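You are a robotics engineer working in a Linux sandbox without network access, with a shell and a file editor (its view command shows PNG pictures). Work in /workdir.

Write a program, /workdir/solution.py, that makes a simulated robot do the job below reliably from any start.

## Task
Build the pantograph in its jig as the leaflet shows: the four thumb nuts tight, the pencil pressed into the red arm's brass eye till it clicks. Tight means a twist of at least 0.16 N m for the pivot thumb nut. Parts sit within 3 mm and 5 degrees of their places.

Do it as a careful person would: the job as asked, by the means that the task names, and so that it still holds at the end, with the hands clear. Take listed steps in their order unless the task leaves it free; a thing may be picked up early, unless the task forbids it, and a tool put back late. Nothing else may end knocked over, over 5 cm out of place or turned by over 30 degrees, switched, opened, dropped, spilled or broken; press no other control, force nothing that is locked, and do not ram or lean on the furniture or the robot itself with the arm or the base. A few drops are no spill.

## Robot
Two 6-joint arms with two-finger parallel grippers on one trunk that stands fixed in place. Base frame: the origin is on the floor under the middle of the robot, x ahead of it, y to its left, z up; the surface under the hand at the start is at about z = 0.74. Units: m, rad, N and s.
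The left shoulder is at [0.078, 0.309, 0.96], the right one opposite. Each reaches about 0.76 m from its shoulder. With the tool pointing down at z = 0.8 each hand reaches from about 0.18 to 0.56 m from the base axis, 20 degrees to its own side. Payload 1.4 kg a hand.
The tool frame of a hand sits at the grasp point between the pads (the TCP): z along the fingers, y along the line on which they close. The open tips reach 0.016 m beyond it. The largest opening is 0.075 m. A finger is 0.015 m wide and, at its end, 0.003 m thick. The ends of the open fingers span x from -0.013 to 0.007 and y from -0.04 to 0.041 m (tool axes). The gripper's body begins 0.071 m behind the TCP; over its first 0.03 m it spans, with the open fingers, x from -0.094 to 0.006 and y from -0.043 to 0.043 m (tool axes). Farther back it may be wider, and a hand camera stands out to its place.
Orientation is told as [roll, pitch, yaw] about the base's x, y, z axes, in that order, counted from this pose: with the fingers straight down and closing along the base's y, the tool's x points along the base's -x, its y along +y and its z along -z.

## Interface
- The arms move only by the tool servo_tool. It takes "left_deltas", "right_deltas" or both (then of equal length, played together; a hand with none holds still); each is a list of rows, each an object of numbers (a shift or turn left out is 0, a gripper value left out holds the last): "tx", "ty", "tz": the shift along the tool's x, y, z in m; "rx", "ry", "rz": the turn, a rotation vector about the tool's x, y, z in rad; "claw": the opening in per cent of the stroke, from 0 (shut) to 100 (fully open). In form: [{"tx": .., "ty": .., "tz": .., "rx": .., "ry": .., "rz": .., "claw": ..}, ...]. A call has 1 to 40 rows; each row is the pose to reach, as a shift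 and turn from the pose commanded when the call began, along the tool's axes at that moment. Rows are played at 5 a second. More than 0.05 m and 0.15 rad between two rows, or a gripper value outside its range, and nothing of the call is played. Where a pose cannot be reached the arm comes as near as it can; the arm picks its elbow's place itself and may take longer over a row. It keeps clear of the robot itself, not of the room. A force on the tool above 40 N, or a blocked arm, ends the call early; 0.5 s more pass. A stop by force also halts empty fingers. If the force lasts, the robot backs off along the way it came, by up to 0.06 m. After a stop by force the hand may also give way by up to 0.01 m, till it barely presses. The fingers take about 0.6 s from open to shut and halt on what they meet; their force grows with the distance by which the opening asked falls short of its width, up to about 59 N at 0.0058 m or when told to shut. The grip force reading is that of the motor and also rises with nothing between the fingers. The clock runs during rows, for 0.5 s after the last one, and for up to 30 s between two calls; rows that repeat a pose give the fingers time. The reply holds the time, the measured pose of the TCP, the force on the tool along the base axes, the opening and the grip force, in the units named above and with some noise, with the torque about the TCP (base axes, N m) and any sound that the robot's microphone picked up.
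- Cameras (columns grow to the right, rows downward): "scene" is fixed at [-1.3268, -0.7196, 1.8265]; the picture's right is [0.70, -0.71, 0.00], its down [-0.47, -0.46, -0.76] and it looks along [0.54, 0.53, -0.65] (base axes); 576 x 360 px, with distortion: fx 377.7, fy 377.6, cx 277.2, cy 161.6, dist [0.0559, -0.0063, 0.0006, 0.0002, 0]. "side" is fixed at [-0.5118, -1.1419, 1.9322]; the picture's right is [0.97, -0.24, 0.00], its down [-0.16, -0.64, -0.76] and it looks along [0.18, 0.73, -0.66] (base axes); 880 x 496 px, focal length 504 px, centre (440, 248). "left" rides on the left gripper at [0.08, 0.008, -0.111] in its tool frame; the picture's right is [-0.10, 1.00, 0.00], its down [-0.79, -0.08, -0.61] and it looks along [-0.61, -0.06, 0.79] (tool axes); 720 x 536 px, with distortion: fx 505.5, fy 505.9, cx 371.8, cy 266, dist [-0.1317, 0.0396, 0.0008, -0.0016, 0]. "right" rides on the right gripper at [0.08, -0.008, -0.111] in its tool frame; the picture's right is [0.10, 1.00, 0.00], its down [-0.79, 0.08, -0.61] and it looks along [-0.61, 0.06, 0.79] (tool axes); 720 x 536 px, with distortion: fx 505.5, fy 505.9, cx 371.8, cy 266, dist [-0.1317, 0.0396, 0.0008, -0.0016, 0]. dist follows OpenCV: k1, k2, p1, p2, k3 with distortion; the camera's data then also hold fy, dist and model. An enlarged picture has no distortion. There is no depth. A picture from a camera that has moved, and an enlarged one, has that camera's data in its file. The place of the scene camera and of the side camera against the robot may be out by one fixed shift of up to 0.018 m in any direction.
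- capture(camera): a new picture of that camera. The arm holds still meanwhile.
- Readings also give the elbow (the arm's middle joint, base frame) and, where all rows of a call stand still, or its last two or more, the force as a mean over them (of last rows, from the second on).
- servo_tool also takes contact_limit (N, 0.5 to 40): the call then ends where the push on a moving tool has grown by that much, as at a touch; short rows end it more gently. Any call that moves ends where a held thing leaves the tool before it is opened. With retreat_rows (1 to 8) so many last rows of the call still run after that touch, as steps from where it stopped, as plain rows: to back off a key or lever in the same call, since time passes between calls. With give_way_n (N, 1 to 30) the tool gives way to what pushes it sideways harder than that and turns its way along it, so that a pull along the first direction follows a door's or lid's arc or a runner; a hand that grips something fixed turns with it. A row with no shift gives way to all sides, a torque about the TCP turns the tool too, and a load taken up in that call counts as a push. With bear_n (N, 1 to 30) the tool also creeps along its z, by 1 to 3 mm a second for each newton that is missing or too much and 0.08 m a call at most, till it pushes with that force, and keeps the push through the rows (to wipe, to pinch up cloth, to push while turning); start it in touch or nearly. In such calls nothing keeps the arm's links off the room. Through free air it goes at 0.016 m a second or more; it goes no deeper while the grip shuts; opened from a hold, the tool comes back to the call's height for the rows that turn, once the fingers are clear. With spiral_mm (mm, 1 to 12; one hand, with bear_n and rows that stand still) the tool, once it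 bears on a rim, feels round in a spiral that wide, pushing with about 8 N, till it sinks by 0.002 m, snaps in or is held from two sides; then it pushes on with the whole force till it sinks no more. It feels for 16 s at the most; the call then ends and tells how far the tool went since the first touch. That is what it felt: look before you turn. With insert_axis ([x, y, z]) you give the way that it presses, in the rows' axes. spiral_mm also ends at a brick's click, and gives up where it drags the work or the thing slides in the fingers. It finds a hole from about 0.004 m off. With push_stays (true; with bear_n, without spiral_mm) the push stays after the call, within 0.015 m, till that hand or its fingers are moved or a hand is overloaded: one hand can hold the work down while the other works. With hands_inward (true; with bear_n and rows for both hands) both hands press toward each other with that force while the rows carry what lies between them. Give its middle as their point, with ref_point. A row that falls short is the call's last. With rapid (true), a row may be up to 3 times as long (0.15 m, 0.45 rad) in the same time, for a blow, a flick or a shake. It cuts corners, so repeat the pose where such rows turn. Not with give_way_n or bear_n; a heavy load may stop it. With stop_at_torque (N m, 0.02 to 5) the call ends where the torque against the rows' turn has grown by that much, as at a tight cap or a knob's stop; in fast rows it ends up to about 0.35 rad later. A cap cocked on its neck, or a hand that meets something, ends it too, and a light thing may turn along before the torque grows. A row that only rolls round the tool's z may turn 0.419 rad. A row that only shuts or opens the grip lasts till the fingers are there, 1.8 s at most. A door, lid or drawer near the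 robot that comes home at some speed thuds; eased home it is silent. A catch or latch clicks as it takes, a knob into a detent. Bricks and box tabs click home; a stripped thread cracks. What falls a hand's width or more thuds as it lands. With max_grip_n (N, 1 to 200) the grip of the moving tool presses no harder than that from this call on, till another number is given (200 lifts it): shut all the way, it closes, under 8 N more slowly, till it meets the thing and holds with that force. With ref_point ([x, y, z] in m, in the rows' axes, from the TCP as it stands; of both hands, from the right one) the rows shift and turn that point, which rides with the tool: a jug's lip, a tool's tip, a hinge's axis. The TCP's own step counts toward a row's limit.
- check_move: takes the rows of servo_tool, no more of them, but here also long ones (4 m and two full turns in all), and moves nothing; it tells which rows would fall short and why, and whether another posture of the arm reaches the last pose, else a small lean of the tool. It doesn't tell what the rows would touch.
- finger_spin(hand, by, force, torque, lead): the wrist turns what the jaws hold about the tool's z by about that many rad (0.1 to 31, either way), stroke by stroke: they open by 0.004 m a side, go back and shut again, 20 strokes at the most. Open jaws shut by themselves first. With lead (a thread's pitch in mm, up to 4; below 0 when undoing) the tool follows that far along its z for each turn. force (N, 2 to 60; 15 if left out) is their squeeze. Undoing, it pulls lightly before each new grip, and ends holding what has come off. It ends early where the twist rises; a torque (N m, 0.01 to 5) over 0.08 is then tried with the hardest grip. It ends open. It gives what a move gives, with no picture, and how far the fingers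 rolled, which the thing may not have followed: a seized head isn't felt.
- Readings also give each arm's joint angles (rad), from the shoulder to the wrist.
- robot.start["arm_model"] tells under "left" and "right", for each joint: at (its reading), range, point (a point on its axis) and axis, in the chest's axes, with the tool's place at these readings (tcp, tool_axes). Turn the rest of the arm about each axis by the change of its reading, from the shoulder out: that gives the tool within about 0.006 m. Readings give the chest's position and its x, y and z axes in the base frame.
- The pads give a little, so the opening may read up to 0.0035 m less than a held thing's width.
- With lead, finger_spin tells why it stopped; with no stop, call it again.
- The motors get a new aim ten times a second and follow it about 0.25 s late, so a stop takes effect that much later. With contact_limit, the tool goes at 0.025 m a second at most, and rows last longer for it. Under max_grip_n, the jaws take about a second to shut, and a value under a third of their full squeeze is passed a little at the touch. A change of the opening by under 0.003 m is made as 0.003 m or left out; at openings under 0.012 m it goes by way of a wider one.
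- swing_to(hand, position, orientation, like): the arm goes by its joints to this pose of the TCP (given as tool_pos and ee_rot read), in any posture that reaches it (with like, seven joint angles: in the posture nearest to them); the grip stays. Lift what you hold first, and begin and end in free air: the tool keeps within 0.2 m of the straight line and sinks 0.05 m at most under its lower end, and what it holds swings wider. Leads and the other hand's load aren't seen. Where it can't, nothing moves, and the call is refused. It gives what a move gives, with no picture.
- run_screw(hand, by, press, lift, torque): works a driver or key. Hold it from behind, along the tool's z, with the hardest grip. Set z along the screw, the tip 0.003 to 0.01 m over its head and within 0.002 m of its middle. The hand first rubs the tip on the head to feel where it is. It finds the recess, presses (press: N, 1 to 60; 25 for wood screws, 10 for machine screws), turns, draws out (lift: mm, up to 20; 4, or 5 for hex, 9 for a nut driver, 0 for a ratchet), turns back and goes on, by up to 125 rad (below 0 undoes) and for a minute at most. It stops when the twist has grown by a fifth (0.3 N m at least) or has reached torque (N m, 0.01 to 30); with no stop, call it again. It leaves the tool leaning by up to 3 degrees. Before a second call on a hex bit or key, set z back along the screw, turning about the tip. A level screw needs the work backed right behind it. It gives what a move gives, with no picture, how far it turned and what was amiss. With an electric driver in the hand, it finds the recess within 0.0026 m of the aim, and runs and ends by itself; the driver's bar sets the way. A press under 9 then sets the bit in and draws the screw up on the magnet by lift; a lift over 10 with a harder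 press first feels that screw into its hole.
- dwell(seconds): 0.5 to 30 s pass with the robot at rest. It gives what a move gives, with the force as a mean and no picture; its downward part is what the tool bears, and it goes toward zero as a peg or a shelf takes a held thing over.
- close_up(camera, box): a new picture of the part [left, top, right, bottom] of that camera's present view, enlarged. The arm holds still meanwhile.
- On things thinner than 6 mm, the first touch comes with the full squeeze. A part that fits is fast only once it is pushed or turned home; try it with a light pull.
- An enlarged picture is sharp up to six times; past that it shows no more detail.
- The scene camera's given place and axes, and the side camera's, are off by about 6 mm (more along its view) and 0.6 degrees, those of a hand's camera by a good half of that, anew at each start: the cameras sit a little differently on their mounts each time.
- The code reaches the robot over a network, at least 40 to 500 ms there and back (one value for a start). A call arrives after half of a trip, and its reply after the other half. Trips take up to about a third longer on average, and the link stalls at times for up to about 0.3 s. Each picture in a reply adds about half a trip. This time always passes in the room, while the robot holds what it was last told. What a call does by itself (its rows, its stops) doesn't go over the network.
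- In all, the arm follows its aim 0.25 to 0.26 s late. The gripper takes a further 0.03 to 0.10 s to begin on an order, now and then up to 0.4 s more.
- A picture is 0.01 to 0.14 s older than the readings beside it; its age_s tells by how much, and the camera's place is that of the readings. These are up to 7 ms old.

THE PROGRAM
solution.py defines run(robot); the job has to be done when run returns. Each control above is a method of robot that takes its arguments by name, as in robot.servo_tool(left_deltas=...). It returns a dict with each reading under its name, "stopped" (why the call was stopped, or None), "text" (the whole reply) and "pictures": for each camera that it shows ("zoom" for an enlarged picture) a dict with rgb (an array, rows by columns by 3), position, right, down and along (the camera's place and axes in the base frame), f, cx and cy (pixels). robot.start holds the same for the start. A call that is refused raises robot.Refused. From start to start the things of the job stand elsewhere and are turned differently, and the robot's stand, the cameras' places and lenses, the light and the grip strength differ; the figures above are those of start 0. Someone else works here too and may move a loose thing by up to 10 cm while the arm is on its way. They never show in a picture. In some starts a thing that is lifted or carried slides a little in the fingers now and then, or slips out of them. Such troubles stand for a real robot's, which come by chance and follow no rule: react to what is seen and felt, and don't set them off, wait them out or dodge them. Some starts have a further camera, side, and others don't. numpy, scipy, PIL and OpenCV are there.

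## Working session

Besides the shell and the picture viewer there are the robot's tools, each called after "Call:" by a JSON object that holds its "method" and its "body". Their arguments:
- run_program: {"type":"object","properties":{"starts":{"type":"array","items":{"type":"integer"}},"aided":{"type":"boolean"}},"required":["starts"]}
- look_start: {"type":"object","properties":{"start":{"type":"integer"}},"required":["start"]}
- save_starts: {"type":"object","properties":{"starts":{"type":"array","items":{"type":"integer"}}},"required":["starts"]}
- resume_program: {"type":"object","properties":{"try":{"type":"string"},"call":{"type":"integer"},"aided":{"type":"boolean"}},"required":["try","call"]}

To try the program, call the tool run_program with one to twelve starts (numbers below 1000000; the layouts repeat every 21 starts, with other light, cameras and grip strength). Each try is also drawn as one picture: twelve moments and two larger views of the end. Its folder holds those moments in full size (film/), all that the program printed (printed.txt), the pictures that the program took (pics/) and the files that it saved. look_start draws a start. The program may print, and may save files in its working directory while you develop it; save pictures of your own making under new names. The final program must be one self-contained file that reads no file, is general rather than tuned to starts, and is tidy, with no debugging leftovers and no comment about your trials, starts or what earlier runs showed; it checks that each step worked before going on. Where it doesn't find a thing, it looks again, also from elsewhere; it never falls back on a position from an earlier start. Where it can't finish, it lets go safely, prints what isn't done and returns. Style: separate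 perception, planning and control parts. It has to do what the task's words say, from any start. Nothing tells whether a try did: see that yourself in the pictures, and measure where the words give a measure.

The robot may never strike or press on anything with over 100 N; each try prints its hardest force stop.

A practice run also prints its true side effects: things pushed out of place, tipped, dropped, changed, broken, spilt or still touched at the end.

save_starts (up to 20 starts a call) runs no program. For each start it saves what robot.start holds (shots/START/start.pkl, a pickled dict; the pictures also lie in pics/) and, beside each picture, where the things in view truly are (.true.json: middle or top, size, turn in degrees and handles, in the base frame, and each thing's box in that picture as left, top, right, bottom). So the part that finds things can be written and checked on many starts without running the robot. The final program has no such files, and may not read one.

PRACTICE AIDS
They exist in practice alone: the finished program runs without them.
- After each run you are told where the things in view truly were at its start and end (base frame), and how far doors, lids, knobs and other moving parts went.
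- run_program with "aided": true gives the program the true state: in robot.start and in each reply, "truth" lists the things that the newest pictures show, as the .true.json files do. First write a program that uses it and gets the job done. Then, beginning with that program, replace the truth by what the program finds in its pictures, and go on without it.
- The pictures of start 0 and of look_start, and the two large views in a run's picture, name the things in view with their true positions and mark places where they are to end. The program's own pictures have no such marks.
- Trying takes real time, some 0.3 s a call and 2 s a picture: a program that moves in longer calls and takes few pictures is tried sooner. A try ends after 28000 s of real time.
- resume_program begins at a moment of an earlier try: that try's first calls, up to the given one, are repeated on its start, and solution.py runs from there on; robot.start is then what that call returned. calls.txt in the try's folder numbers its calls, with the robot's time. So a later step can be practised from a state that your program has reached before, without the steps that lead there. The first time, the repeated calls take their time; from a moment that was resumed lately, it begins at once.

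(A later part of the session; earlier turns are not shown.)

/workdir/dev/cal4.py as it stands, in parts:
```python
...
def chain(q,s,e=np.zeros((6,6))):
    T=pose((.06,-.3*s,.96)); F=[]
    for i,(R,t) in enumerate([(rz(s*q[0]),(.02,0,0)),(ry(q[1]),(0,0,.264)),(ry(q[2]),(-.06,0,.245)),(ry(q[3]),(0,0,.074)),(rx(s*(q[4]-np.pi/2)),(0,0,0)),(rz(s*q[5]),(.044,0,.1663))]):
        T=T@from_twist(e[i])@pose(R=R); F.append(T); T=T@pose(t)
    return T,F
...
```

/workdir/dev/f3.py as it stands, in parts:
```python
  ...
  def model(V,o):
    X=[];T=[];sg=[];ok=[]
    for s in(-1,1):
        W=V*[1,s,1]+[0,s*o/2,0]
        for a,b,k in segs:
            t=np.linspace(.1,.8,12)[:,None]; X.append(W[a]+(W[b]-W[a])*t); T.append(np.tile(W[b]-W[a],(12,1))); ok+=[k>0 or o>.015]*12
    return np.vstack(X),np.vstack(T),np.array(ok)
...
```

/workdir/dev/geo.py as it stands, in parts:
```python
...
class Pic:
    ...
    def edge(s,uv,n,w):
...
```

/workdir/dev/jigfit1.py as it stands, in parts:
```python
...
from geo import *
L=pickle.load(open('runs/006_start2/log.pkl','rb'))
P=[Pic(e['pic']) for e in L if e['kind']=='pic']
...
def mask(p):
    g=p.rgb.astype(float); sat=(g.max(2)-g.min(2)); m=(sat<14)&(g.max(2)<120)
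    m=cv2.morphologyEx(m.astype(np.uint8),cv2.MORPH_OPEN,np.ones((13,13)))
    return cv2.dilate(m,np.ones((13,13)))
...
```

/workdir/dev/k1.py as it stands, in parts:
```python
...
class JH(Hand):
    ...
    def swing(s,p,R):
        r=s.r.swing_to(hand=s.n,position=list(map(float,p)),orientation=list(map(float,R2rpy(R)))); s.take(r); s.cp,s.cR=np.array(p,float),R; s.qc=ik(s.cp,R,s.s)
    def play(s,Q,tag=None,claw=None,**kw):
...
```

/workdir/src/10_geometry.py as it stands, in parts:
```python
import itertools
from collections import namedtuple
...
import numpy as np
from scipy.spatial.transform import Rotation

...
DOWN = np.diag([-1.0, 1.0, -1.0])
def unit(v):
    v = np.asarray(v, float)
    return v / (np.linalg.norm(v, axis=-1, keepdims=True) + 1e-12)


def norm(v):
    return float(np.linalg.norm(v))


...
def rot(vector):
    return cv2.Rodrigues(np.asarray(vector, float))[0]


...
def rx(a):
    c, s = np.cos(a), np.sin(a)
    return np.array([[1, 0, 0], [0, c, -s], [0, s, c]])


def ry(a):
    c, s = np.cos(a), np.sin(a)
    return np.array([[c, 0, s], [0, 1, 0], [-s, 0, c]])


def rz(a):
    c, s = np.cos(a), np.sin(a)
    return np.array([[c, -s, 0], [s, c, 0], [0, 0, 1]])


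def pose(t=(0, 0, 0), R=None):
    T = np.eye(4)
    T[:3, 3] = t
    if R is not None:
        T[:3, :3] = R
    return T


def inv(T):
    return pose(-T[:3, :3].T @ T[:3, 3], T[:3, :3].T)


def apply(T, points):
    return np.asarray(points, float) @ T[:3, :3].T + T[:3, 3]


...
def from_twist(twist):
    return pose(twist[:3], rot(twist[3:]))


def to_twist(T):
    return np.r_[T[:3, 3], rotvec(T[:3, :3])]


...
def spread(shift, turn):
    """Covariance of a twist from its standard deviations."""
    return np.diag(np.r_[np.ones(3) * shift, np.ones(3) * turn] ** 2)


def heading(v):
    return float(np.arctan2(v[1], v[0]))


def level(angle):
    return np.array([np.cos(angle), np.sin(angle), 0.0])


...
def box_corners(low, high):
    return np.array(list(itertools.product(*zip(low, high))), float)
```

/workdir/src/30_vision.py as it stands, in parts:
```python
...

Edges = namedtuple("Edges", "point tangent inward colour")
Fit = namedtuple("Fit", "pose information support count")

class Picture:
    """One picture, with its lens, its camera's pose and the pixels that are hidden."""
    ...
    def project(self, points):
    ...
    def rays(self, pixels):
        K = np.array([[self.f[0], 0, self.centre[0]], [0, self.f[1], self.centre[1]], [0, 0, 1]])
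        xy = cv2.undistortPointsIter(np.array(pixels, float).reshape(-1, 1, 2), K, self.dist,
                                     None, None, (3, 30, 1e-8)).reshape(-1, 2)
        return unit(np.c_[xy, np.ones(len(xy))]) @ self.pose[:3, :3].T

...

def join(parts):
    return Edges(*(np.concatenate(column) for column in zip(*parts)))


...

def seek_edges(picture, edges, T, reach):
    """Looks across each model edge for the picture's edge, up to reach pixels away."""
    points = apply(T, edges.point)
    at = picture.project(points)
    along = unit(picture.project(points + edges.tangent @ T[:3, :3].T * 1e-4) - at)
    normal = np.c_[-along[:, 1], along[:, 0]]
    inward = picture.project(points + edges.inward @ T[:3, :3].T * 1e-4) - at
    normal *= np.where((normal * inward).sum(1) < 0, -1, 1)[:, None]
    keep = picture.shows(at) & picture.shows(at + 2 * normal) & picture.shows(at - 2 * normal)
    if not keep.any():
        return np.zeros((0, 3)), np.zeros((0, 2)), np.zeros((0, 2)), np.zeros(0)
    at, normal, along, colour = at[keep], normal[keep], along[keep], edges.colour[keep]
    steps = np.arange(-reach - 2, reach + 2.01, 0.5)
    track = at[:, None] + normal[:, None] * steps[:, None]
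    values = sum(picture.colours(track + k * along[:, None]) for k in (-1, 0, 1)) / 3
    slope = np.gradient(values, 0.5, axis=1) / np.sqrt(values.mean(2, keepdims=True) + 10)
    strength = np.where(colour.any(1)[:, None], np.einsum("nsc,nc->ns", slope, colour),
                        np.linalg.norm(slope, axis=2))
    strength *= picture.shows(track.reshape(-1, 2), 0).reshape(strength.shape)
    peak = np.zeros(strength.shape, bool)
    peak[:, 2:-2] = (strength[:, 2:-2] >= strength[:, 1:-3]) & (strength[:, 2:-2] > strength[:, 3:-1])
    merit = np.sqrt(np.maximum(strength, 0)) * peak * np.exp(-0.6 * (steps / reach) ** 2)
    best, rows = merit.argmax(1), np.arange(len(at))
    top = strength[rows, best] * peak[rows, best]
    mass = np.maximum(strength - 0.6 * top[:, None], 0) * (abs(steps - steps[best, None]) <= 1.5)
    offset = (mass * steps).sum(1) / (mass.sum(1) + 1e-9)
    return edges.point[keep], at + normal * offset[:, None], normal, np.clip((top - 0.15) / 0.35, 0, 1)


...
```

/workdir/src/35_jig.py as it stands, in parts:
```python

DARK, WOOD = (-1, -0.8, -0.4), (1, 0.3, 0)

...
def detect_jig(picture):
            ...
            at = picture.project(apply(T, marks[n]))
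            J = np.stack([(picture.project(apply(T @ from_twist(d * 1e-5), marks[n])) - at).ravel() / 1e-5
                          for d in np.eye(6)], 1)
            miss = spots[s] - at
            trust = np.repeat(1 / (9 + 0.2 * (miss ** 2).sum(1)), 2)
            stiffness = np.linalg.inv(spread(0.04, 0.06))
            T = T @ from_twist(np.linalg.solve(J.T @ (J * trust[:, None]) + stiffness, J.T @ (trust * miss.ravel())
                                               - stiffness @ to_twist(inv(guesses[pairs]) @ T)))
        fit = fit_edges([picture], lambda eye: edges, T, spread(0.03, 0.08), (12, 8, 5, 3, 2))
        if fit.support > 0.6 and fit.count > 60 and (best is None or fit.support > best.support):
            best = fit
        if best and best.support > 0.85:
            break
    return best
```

```bash
cd /workdir; python - <<'E'
import re
s=open('src/10_geometry.py').read()
s=s.rstrip()+'''


class Solid:
    """A convex body, as its corners and its faces: inside, normals @ point < offsets."""

    def __init__(self, corners):
        self.corners = np.array(corners, float)
        planes = np.unique(np.round(ConvexHull(self.corners).equations, 7), axis=0)
        self.normals, self.offsets = planes[:, :3], -planes[:, 3]
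        self.middle = self.corners.mean(0)
        self.radius = np.linalg.norm(self.corners - self.middle, axis=1).max()

    def at(self, T):
        other = object.__new__(Solid)
        other.corners, other.middle, other.radius = apply(T, self.corners), apply(T, self.middle), self.radius
        other.normals = self.normals @ T[:3, :3].T
        other.offsets = self.offsets + other.normals @ T[:3, 3]
        return other

    def distance(self, points):
        """How far points lie outside at least; negative inside."""
        return (points @ self.normals.T - self.offsets).max(-1)

    def hides(self, points, eye, grow=0.0):
        """Whether the body lies between each point and the eye."""
        room = self.offsets + grow - points @ self.normals.T
        rate = (eye - points) @ self.normals.T
        share = room / np.where(abs(rate) < 1e-12, 1e-12, rate)
        enter = np.where(rate <= -1e-12, share, 0).max(-1)
        leave = np.where(rate > -1e-12, share, 1).min(-1)
        return enter < leave
'''
s=s.replace("from scipy.spatial.transform","from scipy.spatial import ConvexHull\nfrom scipy.spatial.transform")
open('src/10_geometry.py','w').write(s)
E
cat > src/15_shapes.py <<'E'
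# ----------------------------------------------------------------------------
# Shapes, and the edges that they show to an eye
# ----------------------------------------------------------------------------

Edges = namedtuple("Edges", "point tangent inward colour")
ANY, DARK, LIGHT = (0, 0, 0), (-1, -1, -1), (1, 1, 1)


def join(parts):
    return Edges(*(np.concatenate(column) for column in zip(*parts)))


def some(edges, keep):
    return Edges(*(column[keep] for column in edges))


def moved(edges, T):
    R = T[:3, :3]
    return Edges(apply(T, edges.point), edges.tangent @ R.T, edges.inward @ R.T, edges.colour)


def line_edges(a, b, inward, count, colour=ANY, trim=0.1):
    """Samples of a straight edge. colour is how the inside differs from the outside, if known."""
    a, b = np.array(a, float), np.array(b, float)
    along = np.linspace(trim, 1 - trim, count)[:, None]
    return Edges(a + (b - a) * along, *(np.tile(unit(v), (count, 1)) for v in (b - a, inward, colour)))


def outline_edges(corners, count, colour=ANY, trim=0.15):
    corners = np.array(corners, float)
    middle = corners.mean(0)
    return join([line_edges(a, b, middle - (a + b) / 2, count, colour, trim)
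                 for a, b in zip(corners, np.roll(corners, -1, 0))])


def ring_edges(centre, radius, count, colour=ANY):
    a = (np.arange(count) + 0.5) / count * 2 * np.pi
    out = np.c_[np.cos(a), np.sin(a), 0 * a]
    return Edges(centre + radius * out, np.cross(Z, out), -out, np.tile(unit(colour), (count, 1)))


def square(centre, side):
    return centre + side / 2 * np.array([[-1, -1, 0], [1, -1, 0], [1, 1, 0], [-1, 1, 0]])


class Block:
    """A box about the z axis, with rounded edges."""

    def __init__(self, length, width, bottom, top, colour=ANY, rounding=0.0, creases=False):
        self.centre = Z * (bottom + top) / 2
        self.half = np.array([length, width, top - bottom]) / 2
        self.colour, self.rounding, self.creases = colour, rounding, creases
        self.solid = Solid(box_corners(self.centre - self.half, self.centre + self.half))

    def edges(self, eye):
        core, parts = self.half - self.rounding, []
        for k, a, b in itertools.product(range(3), (-1, 1), (-1, 1)):
            i, j = (k + 1) % 3, (k + 2) % 3
            axis, first, second = np.eye(3)[k], a * np.eye(3)[i], b * np.eye(3)[j]
            middle = self.centre + (first + second) * core
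            facing = [(eye - middle) @ side > self.rounding for side in (first, second)]
            if facing[0] != facing[1]:
                out, colour = unit(np.cross(axis, eye - middle)), self.colour
                out *= np.sign(out @ (first + second))
            elif facing[0] and self.creases:
                out, colour = unit(first + second), ANY
            else:
                continue
            middle = middle + out * self.rounding
            inward = -out if facing[0] != facing[1] else first - second
            count = int(np.clip(core[k] / 0.001, 3, 30))
            parts.append(line_edges(middle - axis * core[k], middle + axis * core[k], inward, count, colour,
                                    min(0.25, 0.0008 / core[k])))
        return join(parts)


class Round:
    """A cylinder or cone about the z axis. ends tells which of its two rims show as edges."""

    def __init__(self, bottom, top, lower, upper=None, colour=ANY, ends=(True, True)):
        self.rims = ((bottom, lower), (top, lower if upper is None else upper))
        self.colour, self.ends = colour, ends
        self.solid = Solid(np.vstack([ring_edges(Z * z, max(r, 1e-4), 12).point for z, r in self.rims]))

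    def edges(self, eye):
        (bottom, lower), (top, upper) = self.rims
        slope = (upper - lower) / (top - bottom)
        limit = (lower + slope * (eye[2] - bottom)) / max(norm(eye[:2]), 1e-6)
        parts = [line_edges(X, Y, Z, 0)]
        if abs(limit) < 1:
            for side in (-1, 1):
                out = level(heading(eye) + side * np.arccos(limit))
                parts.append(line_edges(Z * bottom + out * lower, Z * top + out * upper, -out,
                                        int(np.clip((top - bottom) / 0.0018, 1, 20)), self.colour, 0.15))
        for (z, radius), sign, shown in zip(self.rims, (-1, 1), self.ends):
            if shown:
                ring = ring_edges(Z * z, radius, int(np.clip(radius / 0.0004, 8, 36)), self.colour)
                wall = -ring.inward @ level(heading(eye)) > limit
                if (eye[2] - z) * sign > 0:
                    parts.append(some(ring, ~wall))
                else:
                    parts.append(some(ring._replace(inward=ring.inward * 0.1 - sign * Z), wall))
        return join(parts)


class Mark:
    """A round hole or spot in a top face."""
    solid = None

    def __init__(self, centre, radius, colour=DARK):
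        self.centre = np.array(centre, float)
        self.ring = ring_edges(self.centre, radius, 14, colour)

    def edges(self, eye):
        return some(self.ring, np.full(14, unit(eye - self.centre)[2] > 0.2))


class Shape:
    def __init__(self, *pieces):
        self.pieces = pieces
        self.solids = [piece.solid for piece in pieces if piece.solid]
        self.corners = np.vstack([solid.corners for solid in self.solids])

    def edges(self, eye):
        parts = []
        for piece in self.pieces:
            edges = piece.edges(eye)
            for solid in self.solids:
                if solid is not piece.solid:
                    edges = some(edges, ~solid.hides(edges.point, eye, -0.0002))
            parts.append(edges)
        return join(parts)

    def at(self, T):
        return [solid.at(T) for solid in self.solids]
E
python - <<'E'
s=open('/workdir/src/30_vision.py').read()
a=s.index('def join(parts)'); b=s.index('def seek_edges')
s=s[:a]+s[b:]
s=s.replace('Edges = namedtuple("Edges", "point tangent inward colour")\n','')
open('/workdir/src/30_vision.py','w').write(s)
s=open('/workdir/src/35_jig.py').read()
s=s.replace("DARK, WOOD = (-1, -0.8, -0.4), (1, 0.3, 0)","WOOD = (1, 0.3, 0)")
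open('/workdir/src/35_jig.py','w').write(s)
E
cat > dev/dims.py <<'E'
import sys,pickle,glob
sys.path.insert(0,'dev')
from cal1 import *
np.set_printoptions(precision=2,suppress=True,linewidth=170)
L=[e for e in pickle.load(open('runs/006_start2/log.pkl','rb')) if e['kind']=='pic']
Zs=[e for e in L if e['box'] is not None]
def draw(p,E,T,col=(255,0,255),im=None):
    im=p.rgb.copy() if im is None else im
    for u in p.project(apply(T,E.point)): cv2.circle(im,tuple(np.round(u*8).astype(int)),10,col,-1,cv2.LINE_AA,3)
    return im
def pnp(p,X,U):
    U=np.array([719,539])-np.array(U,float)*2160/1932
    K=np.array([[p.f[0],0,p.centre[0]],[0,p.f[1],p.centre[1]],[0,0,1]])
    ok,r,t=cv2.solvePnP(np.array(X,float)*1e-3,U,K,None,flags=cv2.SOLVEPNP_SQPNP); return p.pose@pose(t.ravel(),rot(r.ravel()))
def fitdims(p,make,x0,T,names):
    x=np.array(x0,float)
    for reach in(16,10,6,4,3,3):
        eye=apply(inv(T),p.eye); E=make(x*1e-3).edges(eye); pts,px,n,w=seek_edges(p,E,T,reach)
        def res(x,T):
            E=make(x*1e-3).edges(eye); i=((E.point[None]-pts[:,None])**2).sum(2).argmin(1)
            return ((px-p.project(apply(T,E.point[i])))*n).sum(1)*w*(np.linalg.norm(E.point[i]-pts,axis=1)<.0006)
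        r=res(x,T); J=np.stack([(r-res(x+1e-3*d,T))/1e-3 for d in np.eye(len(x))]+[(r-res(x,T@from_twist(d*1e-6)))/1e-6 for d in np.eye(6)],1); J[abs(J[:,:len(x)]).max(1)>100]=0
        W=1/(1+(r/(reach/2))**2)**2; A=J.T@(J*W[:,None])+np.diag([3]*len(x)+[1e3]*3+[10]*3); d=np.linalg.solve(A,J.T@(W*r)); x+=d[:len(x)]; T=T@from_twist(d[len(x):])
    print(dict(zip(names.split(),np.round(x,2).tolist())),np.median(abs(r)),T[:3,3]*1e3)
    return draw(p,make(x*1e-3).edges(apply(inv(T),p.eye)),T)
ims=[]
p=Picture(Zs[0]['pic'])
T=pnp(p,[[9,-9,30],[9,-9,8],[9,9,8],[9,9,30],[-9,9,30],[-9,9,8],[0,0,0],[0,0,54]],[[372,280],[528,264],[541,374],[377,389],[385,455],[542,438],[592,348],[199,385]])
ims.append(fitdims(p,lambda x:Shape(Block(.018,.018,x[0],x[1],rounding=x[2]),Round(0,x[0],.0001,x[3],ends=(0,0)),Round(x[1],.0528,x[4],ends=(0,0)),Round(.0528,x[5],x[4],x[6],ends=(0,1))),[8,30,.8,4,3,54,1.8],T,'bot top round foot stud len tip'))
p=Picture(Zs[2]['pic']); o=np.array([1288,0])
T=pnp(p,[[16,16,30],[-16,16,30],[-16,-16,30],[0,0,46],[0,0,30]],np.array([[1851,291],[1603,211],[1536,428],[1716,290],[1700,353]])-o)
ims.append(fitdims(p,lambda x:Shape(Block(.032,.032,0,.03,rounding=x[0]),Round(.03,x[1],x[2],ends=(1,0)),Round(x[1],x[3],x[2],x[4],ends=(0,0)),Mark((0,0,x[3]),x[4],LIGHT)),[.8,44,3,46,1.6],T,'round shank r len tip'))
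p=Picture(Zs[3]['pic']); u=np.array([719,539])-(np.array([371,793])-[0,483])*2160/1932
ray=p.rays([u])[0]; T=pose(p.eye+ray*p.f[0]*.026/250-Z*.014)
ims.append(fitdims(p,lambda x:Shape(Round(x[0],x[1],.0128,colour=LIGHT),Mark((0,0,.014),x[2]),Mark((0,0,.014),x[3],LIGHT)),[1,13,3.6,12],T,'bot top hole face'))
cv2.imwrite('m1.png',np.hstack(ims)[::-1,::-1,::-1])
E
python dev/dims.py
```

```text
{'bot': 7.86, 'top': 29.39, 'round': 2.13, 'foot': 3.64, 'stud': 2.43, 'len': 54.34, 'tip': 2.72} 0.6035850919883742 [ 412.52 -234.52  744.07]
{'round': 2.89, 'shank': 44.09, 'r': 2.9, 'len': 47.42, 'tip': 1.68} 0.15371490761770823 [ 379.57 -296.54  741.63]
{'bot': 0.81, 'top': 11.46, 'hole': 2.74, 'face': 12.0} 0.0 [ 332.25 -181.75  780.09]
```

View /workdir/m1.png

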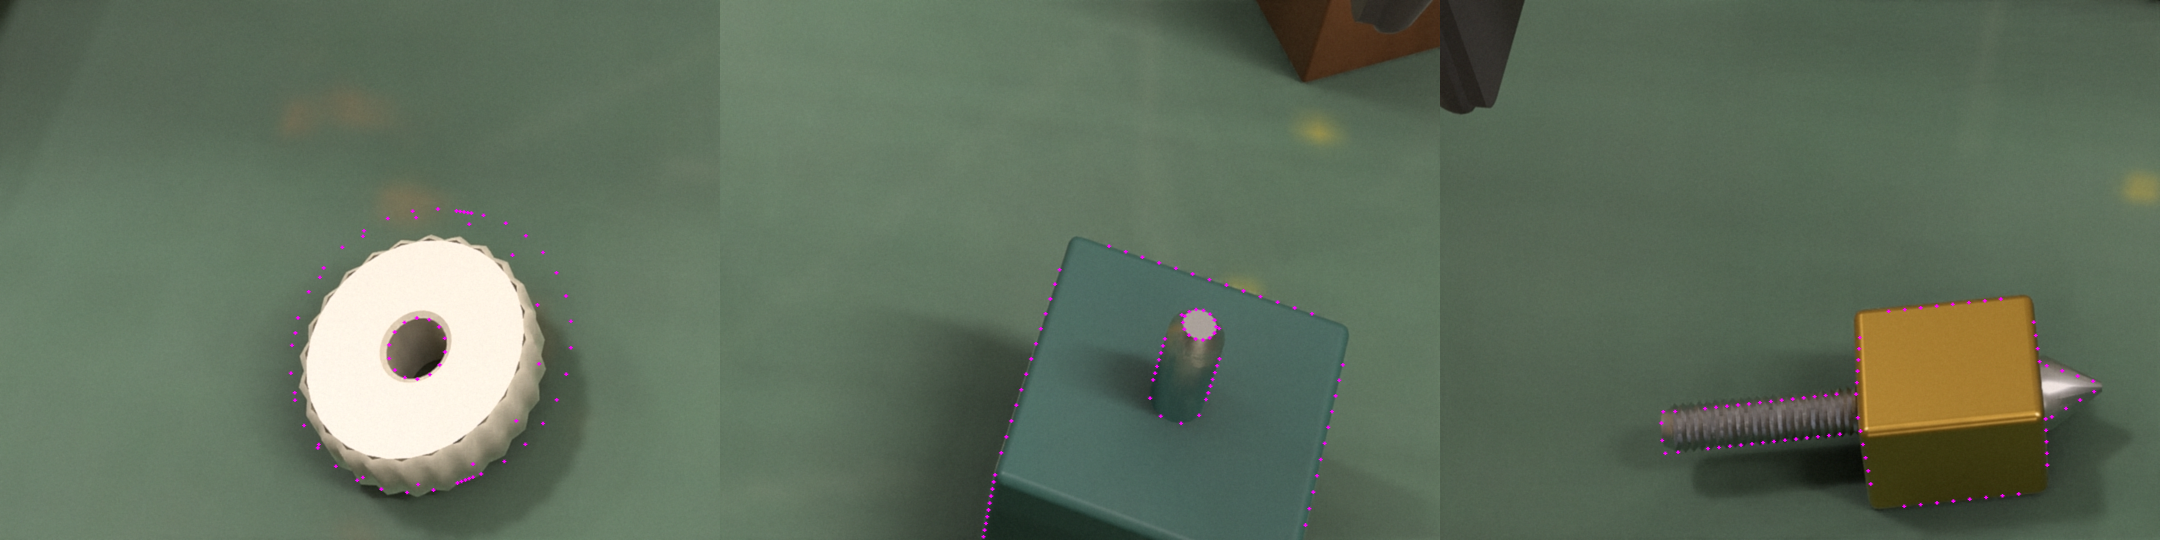

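```bash
cd /workdir; python - <<'E'
import pickle,numpy as np
np.set_printoptions(precision=4,suppress=True,linewidth=170)
for s in range(0,25,2):
    d=pickle.load(open(f'shots/{s}/start.pkl','rb'))
    print(s,d['chest position'],d['arm_model']['left']['point'][0],d['arm_model']['right']['point'][0],d['arm_model']['left']['range'][0],d['arm_model']['right']['range'][0],d['arm_model']['left']['range'][3:]==d['arm_model']['right']['range'][3:],d['pictures']['left']['f'],d['pictures']['left']['cx'],d['pictures']['left']['rgb'].shape)
print({k:v for k,v in d['pictures']['left'].items() if k!='rgb'})
E
cat > src/20_things.py <<'E'
# ----------------------------------------------------------------------------
# The things of the job. The jig's frame lies on its top, in the tracer post's socket.
# A part's frame lies in the middle of its underside.
# ----------------------------------------------------------------------------

TABLE = 0.74
JIG_THICKNESS = 0.018
PITCH = 0.14
RISE = PITCH * np.sin(np.radians(50))
SEAT = {"tracer": np.array([0, 0, 0.0]), "left": np.array([RISE, 0.09, 0]),
        "right": np.array([RISE, -0.09, 0]), "far": np.array([2 * RISE, 0, 0]),
        "anchor": np.array([0, 0.18, 0]), "pencil": np.array([0, -0.18, 0])}
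POST_SEATS = ("far", "left", "right", "tracer")
BOARD = np.array([[RISE - 0.135, -0.215, 0], [RISE + 0.135, -0.215, 0],
                  [RISE + 0.135, 0.215, 0], [RISE - 0.135, 0.215, 0]])
SCREWS = np.array([[-0.01475, 0.09, 0], [-0.01475, -0.09, 0], [RISE + 0.12, 0.2, 0], [RISE + 0.12, -0.2, 0]])
PROP = pose((0.040, -0.146, 0), rz(np.radians(40)))

SHOULDER = 0.030
STUD_TOP = 0.054
ARM_THICKNESS = 0.006
NUT_HEIGHT = 0.014


def stud(top):
    return (Round(SHOULDER, top - 0.0012, 0.0028, ends=(False, False)),
            Round(top - 0.0012, top, 0.0028, 0.0018, ends=(False, True)))


def bar(holes, colour):
    return Shape(Block(PITCH * (holes - 1) + 0.024, 0.018, 0, ARM_THICKNESS, colour),
                 *(Mark((PITCH * (k - (holes - 1) / 2), 0, ARM_THICKNESS), 0.0033, ANY) for k in range(holes)))


SHAPES = {
    "pivot post": Shape(Block(0.018, 0.018, 0.008, SHOULDER, DARK, 0.0008),
                        Round(0, 0.008, 0.003, 0.004, ends=(False, False)), *stud(STUD_TOP)),
    "tracer post": Shape(Block(0.018, 0.018, 0.008, SHOULDER, ANY, 0.0008),
                         Round(0, 0.008, 0.0001, 0.0042, ends=(False, False)), *stud(STUD_TOP)),
    "anchor block": Shape(Block(0.032, 0.032, 0, SHOULDER, ANY, 0.0008, creases=True),
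                          Round(SHOULDER, 0.044, 0.003, ends=(False, False)),
                          Round(0.044, 0.046, 0.003, 0.0016, ends=(False, True))),
    "thumb nut": Shape(Round(0.0005, NUT_HEIGHT - 0.0005, 0.0127, colour=LIGHT), Mark(Z * NUT_HEIGHT, 0.0033)),
    "anchor arm": bar(3, ANY),
    "link arm": bar(2, ANY),
    "pencil arm": bar(3, ANY),
    "pencil": Shape(Round(0, 0.041, 0.004, ends=(False, False)), Round(0.041, 0.053, 0.008, ends=(True, False)),
                    Round(0.053, 0.057, 0.008, 0.004, ends=(False, False)), Round(0.057, 0.081, 0.004, ends=(False, True))),
    "pencil stand": Shape(Block(0.044, 0.044, 0, 0.044, creases=True)),
    "post holder": Shape(Block(0.1, 0.13, 0, 0.018)),
    "prop": Shape(Block(0.024, 0.03, 0, 0.018, DARK)),
}
E
cat > src/25_robot.py <<'E'
# ----------------------------------------------------------------------------
# The robot: its gripper's shape and its arms' kinematics
# ----------------------------------------------------------------------------

STROKE = 0.075
FINGER_PIECES = [np.array(points) / 1000 for points in (
    [(7.3, 0, 12.8), (7.3, 2.2, 12.8), (-7, 0, 15), (-7, 3, 15), (7.5, 0, -16), (7.5, 7, -16),
     (-31, 0, -16), (-31, 6, -16)],
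    [(7.5, 0, -16), (7.5, 7, -16), (-31, 0, -16), (-31, 6, -16), (8, 0, -71), (8, 24, -71), (8, 24, -55),
     (-66, 0, -50), (-66, 8, -50), (-94, 0, -66), (-94, 12, -66)])]
FINGER_SOLIDS = {side: [Solid(piece * (1, side, 1)) for piece in FINGER_PIECES] for side in (-1, 1)}
PALM = Solid(box_corners((-0.096, -0.048, -0.105), (0.010, 0.048, -0.068)))
WRIST = Solid(box_corners((-0.085, -0.04, -0.21), (-0.005, 0.04, -0.105)))
CAMERA_BODY = Solid(box_corners((-0.022, -0.016, -0.03), (0.022, 0.016, 0.003)))

JOINT_RANGE = np.array([[-2.58, 3.01], [-1.53, 2.05], [0.6, 3.05], [-1.53, 1.53], [0.04, 3.1], [-2.05, 2.05]])
LINKS = np.array([(0.02, 0, 0), (0, 0, 0.264), (-0.06, 0, 0.245), (0, 0, 0.074), (0, 0, 0), (0.044, 0, 0.1663)])
LINK_MASSES = ((1, 1.4, (0, 0, 0.13)), (2, 1.0, (-0.05, 0, 0.12)), (3, 0.45, (0, 0, 0.05)),
               (4, 0.4, (0, 0, 0)), (5, 0.8, (0, 0, 0.07)))


def fingers(opening):
    return [solid.at(pose(Y * side * opening / 2)) for side in (-1, 1) for solid in FINGER_SOLIDS[side]]


def finger_edges(opening):
    """The fingers' outer front edges and their ends, in the tool's frame."""
    parts = []
    for side in (-1, 1):
        tip, knee, bend, root = (np.array([(7.25, 1.57, 12.8), (7.3, 6.8, -16.4), (7.5, 7.2, -16.4), (7.55, 23.3, -54.9)])
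                                 / 1000 + Y * opening / 2) * (1, side, 1)
        parts += [line_edges(tip, knee, -side * Y, 14, DARK, 0.08), line_edges(bend, root, -side * Y, 14, DARK, 0.12),
                  line_edges(tip, tip - side * Y * 0.002, -Z, 3, DARK, 0.3)]
    return join(parts)


def tool_turn(yaw, lean):
    """Fingers down, then leaning ahead by lean with the camera behind and low, then turned by yaw."""
    return rz(yaw) @ ry(-lean) @ DOWN


class Chain:
    """An arm's six joints, as the motors' readings have them."""

    def __init__(self, side, shoulder):
        self.side, self.shoulder = side, np.array(shoulder, float)
        self.axes = np.array([Z * side, Y, Y, Y, X * side, Z * side])

    def frames(self, q):
        s, T, frames = self.side, pose(self.shoulder), []
        for R, link in zip((rz(s * q[0]), ry(q[1]), ry(q[2]), ry(q[3]), rx(s * (q[4] - np.pi / 2)), rz(s * q[5])), LINKS):
            frames.append(pose(T[:3, 3], T[:3, :3] @ R))
            T = pose(apply(frames[-1], link), frames[-1][:3, :3])
        return np.array(frames + [T])

    def tool(self, q):
        return self.frames(q)[6]

    def jacobian(self, q, point=(0, 0, 0)):
        """How a point of the tool shifts and turns with each joint, in the base's axes."""
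        frames = self.frames(q)
        axes = np.einsum("jab,jb->ja", frames[:6, :3, :3], self.axes)
        return np.vstack([np.cross(axes, apply(frames[6], point) - frames[:6, :3, 3]).T, axes.T])

    def weight(self, q):
        """The torque of the arm's own weight on each joint."""
        frames = self.frames(q)
        axes = np.einsum("jab,jb->ja", frames[:6, :3, :3], self.axes)
        torque = np.zeros(6)
        for link, mass, centre in LINK_MASSES:
            arm = apply(frames[link], centre) - frames[:6, :3, 3]
            torque += 9.81 * mass * (arm[:, 0] * axes[:, 1] - arm[:, 1] * axes[:, 0]) * (np.arange(6) <= link)
        return torque

    def joints(self, T):
        """Joint angles for tool poses. A pose out of reach gives a straight elbow."""
        R = T[..., :3, :3]
        wrist = T[..., :3, 3] - R @ LINKS[5] - self.shoulder
        azimuth = np.arctan2(wrist[..., 1], wrist[..., 0])
        c, s = np.cos(azimuth)[..., None], np.sin(azimuth)[..., None]
        out, across, up = c * R[..., 0, :] + s * R[..., 1, :], c * R[..., 1, :] - s * R[..., 0, :], R[..., 2, :]
        pitch = np.arctan2(out[..., 2], up[..., 2]) % (2 * np.pi)
        c, s = np.cos(pitch)[..., None], np.sin(pitch)[..., None]
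        first, last = c * out - s * up, s * out + c * up
        roll, spin = np.arctan2(-across[..., 2], last[..., 2]), np.arctan2(-first[..., 1], first[..., 0])
        r = np.hypot(wrist[..., 0], wrist[..., 1]) - LINKS[0, 0] - LINKS[3, 2] * np.sin(pitch)
        z = wrist[..., 2] - LINKS[3, 2] * np.cos(pitch)
        upper, lower = LINKS[1, 2], norm(LINKS[2])
        bend = np.arccos(np.clip((r * r + z * z - upper ** 2 - lower ** 2) / (2 * upper * lower), -1, 1))
        shoulder = np.arctan2(r, z) - np.arctan2(lower * np.sin(bend), upper + lower * np.cos(bend))
        elbow = bend + np.arctan2(-LINKS[2, 0], LINKS[2, 2])
        return np.stack([self.side * azimuth, shoulder, elbow, pitch - shoulder - elbow,
                         self.side * roll + np.pi / 2, self.side * spin], -1)


def joint_room(q):
    """How far the joints are from their nearest limit."""
    return np.minimum(q - JOINT_RANGE[:, 0], JOINT_RANGE[:, 1] - q).min(-1)
E
cat > src/30_vision.py <<'E'
# ----------------------------------------------------------------------------
# Perception: pictures, and the fitting of edge models to them
# ----------------------------------------------------------------------------

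Fit = namedtuple("Fit", "pose information support count")


def reported_pose(data):
    u, _, vt = np.linalg.svd(np.stack([data["right"], data["down"], data["along"]], 1))
    return pose(data["position"], u @ vt)


class Picture:
    """One picture, with its lens, its camera's pose and what hides parts of it."""

    def __init__(self, data, camera):
        self.rgb, self.pose = np.asarray(data["rgb"]), camera
        self.height, self.width = self.rgb.shape[:2]
        self.f = np.array([data["f"], data.get("fy", data["f"])])
        self.centre = np.array([data["cx"], data["cy"]])
        self.dist = np.array(data.get("dist", np.zeros(5)), float)
        self.smooth = cv2.GaussianBlur(self.rgb.astype(np.float32), (0, 0), 0.8)
        self.hidden = np.zeros((self.height, self.width), np.uint8)
        self.blockers = []

    @property
    def eye(self):
        return self.pose[:3, 3]

    def project(self, points):
        p = (np.asarray(points, float) - self.eye) @ self.pose[:3, :3]
        xy = p[..., :2] / np.maximum(p[..., 2:], 1e-3)
        x, y = xy[..., 0], xy[..., 1]
        r2 = np.minimum(x * x + y * y, 1.5)
        k1, k2, p1, p2, k3 = self.dist
        gain = 1 + r2 * (k1 + r2 * (k2 + r2 * k3))
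        near = r2 < 1.5
        bent = np.stack([x * gain + near * (2 * p1 * x * y + p2 * (r2 + 2 * x * x)),
                         y * gain + near * (2 * p2 * x * y + p1 * (r2 + 2 * y * y))], -1)
        return self.centre + self.f * bent

    def rays(self, pixels):
        K = np.array([[self.f[0], 0, self.centre[0]], [0, self.f[1], self.centre[1]], [0, 0, 1]])
        xy = cv2.undistortPointsIter(np.array(pixels, float).reshape(-1, 1, 2), K, self.dist,
                                     None, None, (3, 30, 1e-8)).reshape(-1, 2)
        return unit(np.c_[xy, np.ones(len(xy))]) @ self.pose[:3, :3].T

    def on_level(self, pixels, z):
        rays = self.rays(pixels)
        return self.eye + rays * ((z - self.eye[2]) / np.minimum(rays[:, 2], -1e-3))[:, None]

    def scale(self, point):
        """Pixels per metre at a point."""
        return self.f[0] / max((point - self.eye) @ self.pose[:3, 2], 0.02)

    def shows(self, pixels, border=2):
        at = np.round(np.clip(pixels, -9, 9999)).astype(int)
        u, v = at[..., 0], at[..., 1]
        inside = (u >= border) & (v >= border) & (u < self.width - border) & (v < self.height - border)
        return inside & (self.hidden[np.clip(v, 0, self.height - 1), np.clip(u, 0, self.width - 1)] == 0)

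    def sees(self, points):
        seen = self.shows(self.project(points))
        for solid in self.blockers:
            seen &= ~solid.hides(points, self.eye, -0.0003)
        return seen

    def sample(self, image, pixels):
        at = np.asarray(pixels, np.float32).reshape(len(pixels), -1, 2)
        found = cv2.remap(image, at[..., 0], at[..., 1], cv2.INTER_LINEAR, borderMode=cv2.BORDER_REPLICATE)
        return found.reshape(np.shape(pixels)[:-1] + image.shape[2:])

    def colours(self, pixels):
        return self.sample(self.smooth, pixels)

    def paint(self, mask, points, grow=0):
        """Fills the convex outline of some points in a mask."""
        ahead = (points - self.eye) @ self.pose[:3, 2] > 0.005
        if ahead.sum() >= 3:
            outline = cv2.convexHull(np.clip(self.project(points[ahead]), -4000, 4000).astype(np.float32))
            outline = np.round(outline * 4).astype(np.int32)
            cv2.fillConvexPoly(mask, outline, 1, shift=2)
            if grow >= 1:
                cv2.polylines(mask, [outline], True, 1, int(2 * grow), shift=2)
        return mask

    def without(self, solids=(), grow=3, blockers=()):
        """A copy in which the outlines of some solids are hidden, and all that lies behind the blockers."""
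        other = copy.copy(self)
        other.hidden, other.blockers = self.hidden.copy(), self.blockers + list(blockers)
        for solid in solids:
            other.paint(other.hidden, solid.corners, grow)
        return other


def seek_edges(picture, edges, T, reach):
    """Looks across each model edge for the picture's edge, up to reach pixels away."""
    edges = some(edges, picture.sees(apply(T, edges.point)))
    placed = moved(edges, T)
    at = picture.project(placed.point)
    along = unit(picture.project(placed.point + placed.tangent * 1e-4) - at)
    normal = np.c_[-along[:, 1], along[:, 0]]
    inward = picture.project(placed.point + placed.inward * 1e-4) - at
    normal *= np.where((normal * inward).sum(1) < 0, -1, 1)[:, None]
    keep = picture.shows(at + 2 * normal) & picture.shows(at - 2 * normal)
    if not keep.any():
        return np.zeros((0, 3)), np.zeros((0, 2)), np.zeros((0, 2)), np.zeros(0)
    at, normal, along, colour = at[keep], normal[keep], along[keep], edges.colour[keep]
    steps = np.arange(-reach - 2, reach + 2.01, 0.5)
    track = at[:, None] + normal[:, None] * steps[:, None]
    values = sum(picture.colours(track + k * along[:, None]) for k in (-1, 0, 1)) / 3
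    slope = np.gradient(values, 0.5, axis=1) / np.sqrt(values.mean(2, keepdims=True) + 10)
    strength = np.where(colour.any(1)[:, None], np.einsum("nsc,nc->ns", slope, colour), np.linalg.norm(slope, axis=2))
    strength *= picture.shows(track, 0)
    peak = np.zeros(strength.shape, bool)
    peak[:, 2:-2] = (strength[:, 2:-2] >= strength[:, 1:-3]) & (strength[:, 2:-2] > strength[:, 3:-1])
    merit = np.sqrt(np.maximum(strength, 0)) * peak * np.exp(-0.6 * (steps / reach) ** 2)
    best, rows = merit.argmax(1), np.arange(len(at))
    top = strength[rows, best] * peak[rows, best]
    mass = np.maximum(strength - 0.6 * top[:, None], 0) * (abs(steps - steps[best, None]) <= 1.5)
    offset = (mass * steps).sum(1) / (mass.sum(1) + 1e-9)
    return edges.point[keep], at + normal * offset[:, None], normal, np.clip((top - 0.15) / 0.35, 0, 1)


def fit_edges(views, T, covariance, reaches, prior=None, noise=0.5):
    """Fits one pose to views: pairs of a picture and a model that maps the eye to its visible edges."""
    prior = T if prior is None else prior
    stiffness = np.linalg.inv(covariance)
    information, support, count = np.zeros((6, 6)), 0.0, 0
    for reach in reaches:
        found = [seek_edges(picture, model(apply(inv(T), picture.eye)), T, reach) for picture, model in views]
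        count = sum(len(f[0]) for f in found)
        if count < 6:
            return Fit(prior, np.zeros((6, 6)), 0.0, count)
        for tolerance in (0.6, 0.35, 0.25):
            rows, misses, weights = [], [], []
            for (picture, _), (points, pixels, normal, weight) in zip(views, found):
                at = picture.project(apply(T, points) + np.vstack([0 * X, T[:3, :3].T * 1e-5])[:, None])
                slope = ((at[1:] - at[0]) * normal).sum(2).T / 1e-5
                rows.append(np.c_[slope, np.cross(points, slope)])
                misses.append(((pixels - at[0]) * normal).sum(1))
                weights.append(weight)
            J, miss, weight = map(np.concatenate, (rows, misses, weights))
            limit = max(reach * tolerance, 0.5)
            trust = weight / (1 + (miss / limit) ** 2) ** 2 / max(noise, reach / 4) ** 2
            information = J.T @ (J * trust[:, None])
            step = np.linalg.solve(information + stiffness,
                                   J.T @ (trust * miss) - stiffness @ to_twist(inv(prior) @ T))
            T = T @ from_twist(step)
        support = float(np.mean((weight > 0.3) & (abs(miss - J @ step) < max(1.0, reach / 3))))
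    return Fit(T, information, support, count)


def narrowing(first, last=2):
    """Search reaches from first down to last pixels."""
    first = float(np.clip(first, last, 40))
    return [int(round(r)) for r in np.geomspace(first, last, 2 + int(np.log(first / last) / 0.45))]
E
sed -i 's/^import itertools/import copy\nimport itertools/' src/10_geometry.py
sed -i 's/fit_edges(\[picture\], lambda eye: edges, T/fit_edges([(picture, lambda eye: edges)], T/' src/35_jig.py
cat > src/45_calibration.py <<'E'
# ----------------------------------------------------------------------------
# Perception: where a hand truly is. A Kalman filter learns from the pictures how each
# arm differs from its readings.
# ----------------------------------------------------------------------------

PLAY = np.array([3.7, 1, 1, 1, 2, 1.4]) / 1000
WORK_POINT = np.array([0.42, 0, 0.8])


class Calibration:
    """Joint offsets, flex under weight, gear play, base and camera poses, and a local remainder."""
    OFFSET, FLEX, SLACK, BASE, CAMERA, LOCAL = (slice(6 * k, 6 * k + 6) for k in range(6))
    LOCAL_SPREAD = spread(0.0015, 0.0025)

    def __init__(self, chain, mount):
        self.chain, self.mount = chain, mount
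        self.x = np.zeros(36)
        self.x[self.FLEX] = np.array([0, 0.6, 0.3, 3, 3, 0]) / 1000
        self.x[self.SLACK] = np.array([3.7, 0.9, 0, 0, 2, 1.4]) / 1000
        self.P = np.diag(np.r_[15, 25, 25, 55, 40, 55, 0.1, 0.6, 1.5, 4, 4, 0.1, 0.8, 0.5, 0.5, 0.7, 0.7, 0.5,
                               22, 22, 8, 7, 7, 10, 3, 3, 3, 6, 6, 6, np.zeros(6)] ** 2) / 1e6
        self.P[self.LOCAL, self.LOCAL] = self.LOCAL_SPREAD
        self.last = None

    def base(self, x):
        return pose(WORK_POINT) @ from_twist(x[self.BASE]) @ pose(-WORK_POINT)

    def tool(self, q, slack, x=None, weight=None):
        x = self.x if x is None else x
        weight = self.chain.weight(q) if weight is None else weight
        T = self.base(x) @ self.chain.tool(q + x[self.OFFSET] + x[self.FLEX] * weight + x[self.SLACK] * slack)
        return pose(T[:3, 3] + x[self.LOCAL][:3], rot(x[self.LOCAL][3:]) @ T[:3, :3])

    def camera(self, q, slack, x=None, weight=None):
        x = self.x if x is None else x
        return self.tool(q, slack, x, weight) @ self.mount @ from_twist(x[self.CAMERA])

    def motors(self, T):
        """The readings at which the tool stands at T, with the gear play centred; T may hold many poses."""
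        x, T = self.x, np.array(T)
        T[..., :3, 3] -= x[self.LOCAL][:3]
        T[..., :3, :3] = rot(-x[self.LOCAL][3:]) @ T[..., :3, :3]
        q = self.chain.joints(inv(self.base(x)) @ T) - x[self.OFFSET]
        if q.ndim > 1:
            return q - x[self.FLEX] * (0, 10, 5.5, 0.4, 0, 0)
        return q - x[self.FLEX] * self.chain.weight(q - x[self.FLEX] * self.chain.weight(q))

    def drift(self, q):
        """Forgets the local remainder by as much as the hand has moved."""
        T = self.chain.tool(q)
        step = to_twist(inv(T if self.last is None else self.last) @ T)
        keep = np.exp(-0.01 - (norm(step[:3]) + 0.15 * norm(step[3:])) / 0.5)
        self.last = T
        scale = np.ones(36)
        scale[self.LOCAL] = keep
        self.x, self.P = self.x * scale, self.P * np.outer(scale, scale)
        self.P[self.LOCAL, self.LOCAL] += (1 - keep ** 2) * self.LOCAL_SPREAD

    def sensitivity(self, q, slack, body):
        """How a body's apparent pose, in its own axes, changes with each parameter."""
        weight = self.chain.weight(q)
        seen = inv(self.camera(q, slack, self.x, weight)) @ body
        columns = [inv(body) @ self.camera(q, slack, self.x + 1e-6 * d, weight) @ seen for d in np.eye(36)]
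        return -1e6 * np.array([(T[0, 3], T[1, 3], T[2, 3], T[2, 1], T[0, 2], T[1, 0]) for T in columns]).T

    def doubt(self, H):
        return H @ self.P @ H.T

    def learn(self, H, covariance, miss, information):
        """Takes in a fit that was made with the prior covariance and ended miss away from the prior."""
        stiffness = np.linalg.inv(covariance)
        gain = self.P @ H.T @ stiffness
        self.x = self.x + gain @ miss
        self.P = self.P - gain @ (covariance - np.linalg.inv(stiffness + information)) @ gain.T
        self.P = (self.P + self.P.T) / 2

    def observe(self, H, miss, noise):
        gain = self.P @ H.T @ np.linalg.inv(self.doubt(H) + noise)
        self.x, self.P = self.x + gain @ miss, self.P - gain @ H @ self.P
        self.P = (self.P + self.P.T) / 2
E
```

```text
0 [0.0, -0.0, 0.9602] [0.06, 0.3, -0.0409] [0.06, -0.3, -0.0409] [-2.58309, 3.01942] [-2.58309, 3.01942] True 505.5 371.8 (536, 720, 3)
2 [-0.0001, 0.0002, 0.9601] [0.06, 0.3, -0.0409] [0.06, -0.3, -0.0409] [-2.58309, 3.01942] [-2.58309, 3.01942] True 505.5 371.8 (536, 720, 3)
4 [-0.0001, 0.0, 0.96] [0.06, 0.3, -0.0409] [0.06, -0.3, -0.0409] [-2.58309, 3.01942] [-2.58309, 3.01942] True 505.5 371.8 (536, 720, 3)
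6 [-0.0001, -0.0001, 0.96] [0.06, 0.3, -0.0409] [0.06, -0.3, -0.0409] [-2.58309, 3.01942] [-2.58309, 3.01942] True 505.5 371.8 (536, 720, 3)
8 [0.0, -0.0, 0.96] [0.06, 0.3, -0.0409] [0.06, -0.3, -0.0409] [-2.58309, 3.01942] [-2.58309, 3.01942] True 505.5 371.8 (536, 720, 3)
10 [-0.0001, -0.0001, 0.9602] [0.06, 0.3, -0.0409] [0.06, -0.3, -0.0409] [-2.58309, 3.01942] [-2.58309, 3.01942] True 505.5 371.8 (536, 720, 3)
12 [0.0001, -0.0, 0.96] [0.06, 0.3, -0.0409] [0.06, -0.3, -0.0409] [-2.58309, 3.01942] [-2.58309, 3.01942] True 505.5 371.8 (536, 720, 3)
14 [0.0, -0.0002, 0.9601] [0.06, 0.3, -0.0409] [0.06, -0.3, -0.0409] [-2.58309, 3.01942] [-2.58309, 3.01942] True 505.5 371.8 (536, 720, 3)
16 [0.0001, 0.0001, 0.9601] [0.06, 0.3, -0.0409] [0.06, -0.3, -0.0409] [-2.58309, 3.01942] [-2.58309, 3.01942] True 505.5 371.8 (536, 720, 3)
18 [-0.0, -0.0, 0.9601] [0.06, 0.3, -0.0409] [0.06, -0.3, -0.0409] [-2.58309, 3.01942] [-2.58309, 3.01942] True 505.5 371.8 (536, 720, 3)
20 [-0.0001, -0.0001, 0.9599] [0.06, 0.3, -0.0409] [0.06, -0.3, -0.0409] [-2.58309, 3.01942] [-2.58309, 3.01942] True 505.5 371.8 (536, 720, 3)
22 [0.0001, -0.0001, 0.96] [0.06, 0.3, -0.0409] [0.06, -0.3, -0.0409] [-2.58309, 3.01942] [-2.58309, 3.01942] True 505.5 371.8 (536, 720, 3)
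24 [-0.0001, 0.0002, 0.96] [0.06, 0.3, -0.0409] [0.06, -0.3, -0.0409] [-2.58309, 3.01942] [-2.58309, 3.01942] True 505.5 371.8 (536, 720, 3)
{'position': array([0.2172, 0.4104, 1.078 ]), 'right': array([0.0841, 0.9964, 0.0012]), 'down': array([ 0.8044, -0.0686,  0.5901]), 'along': array([ 0.5881, -0.0487, -0.8073]), 'f': 505.5, 'cx': 371.8, 'cy': 266.0, 'fy': 505.9, 'dist': array([-0.1317,  0.0396,  0.0008, -0.0016,  0.    ]), 'model': 'radial', 'age_s': 0.022}
```

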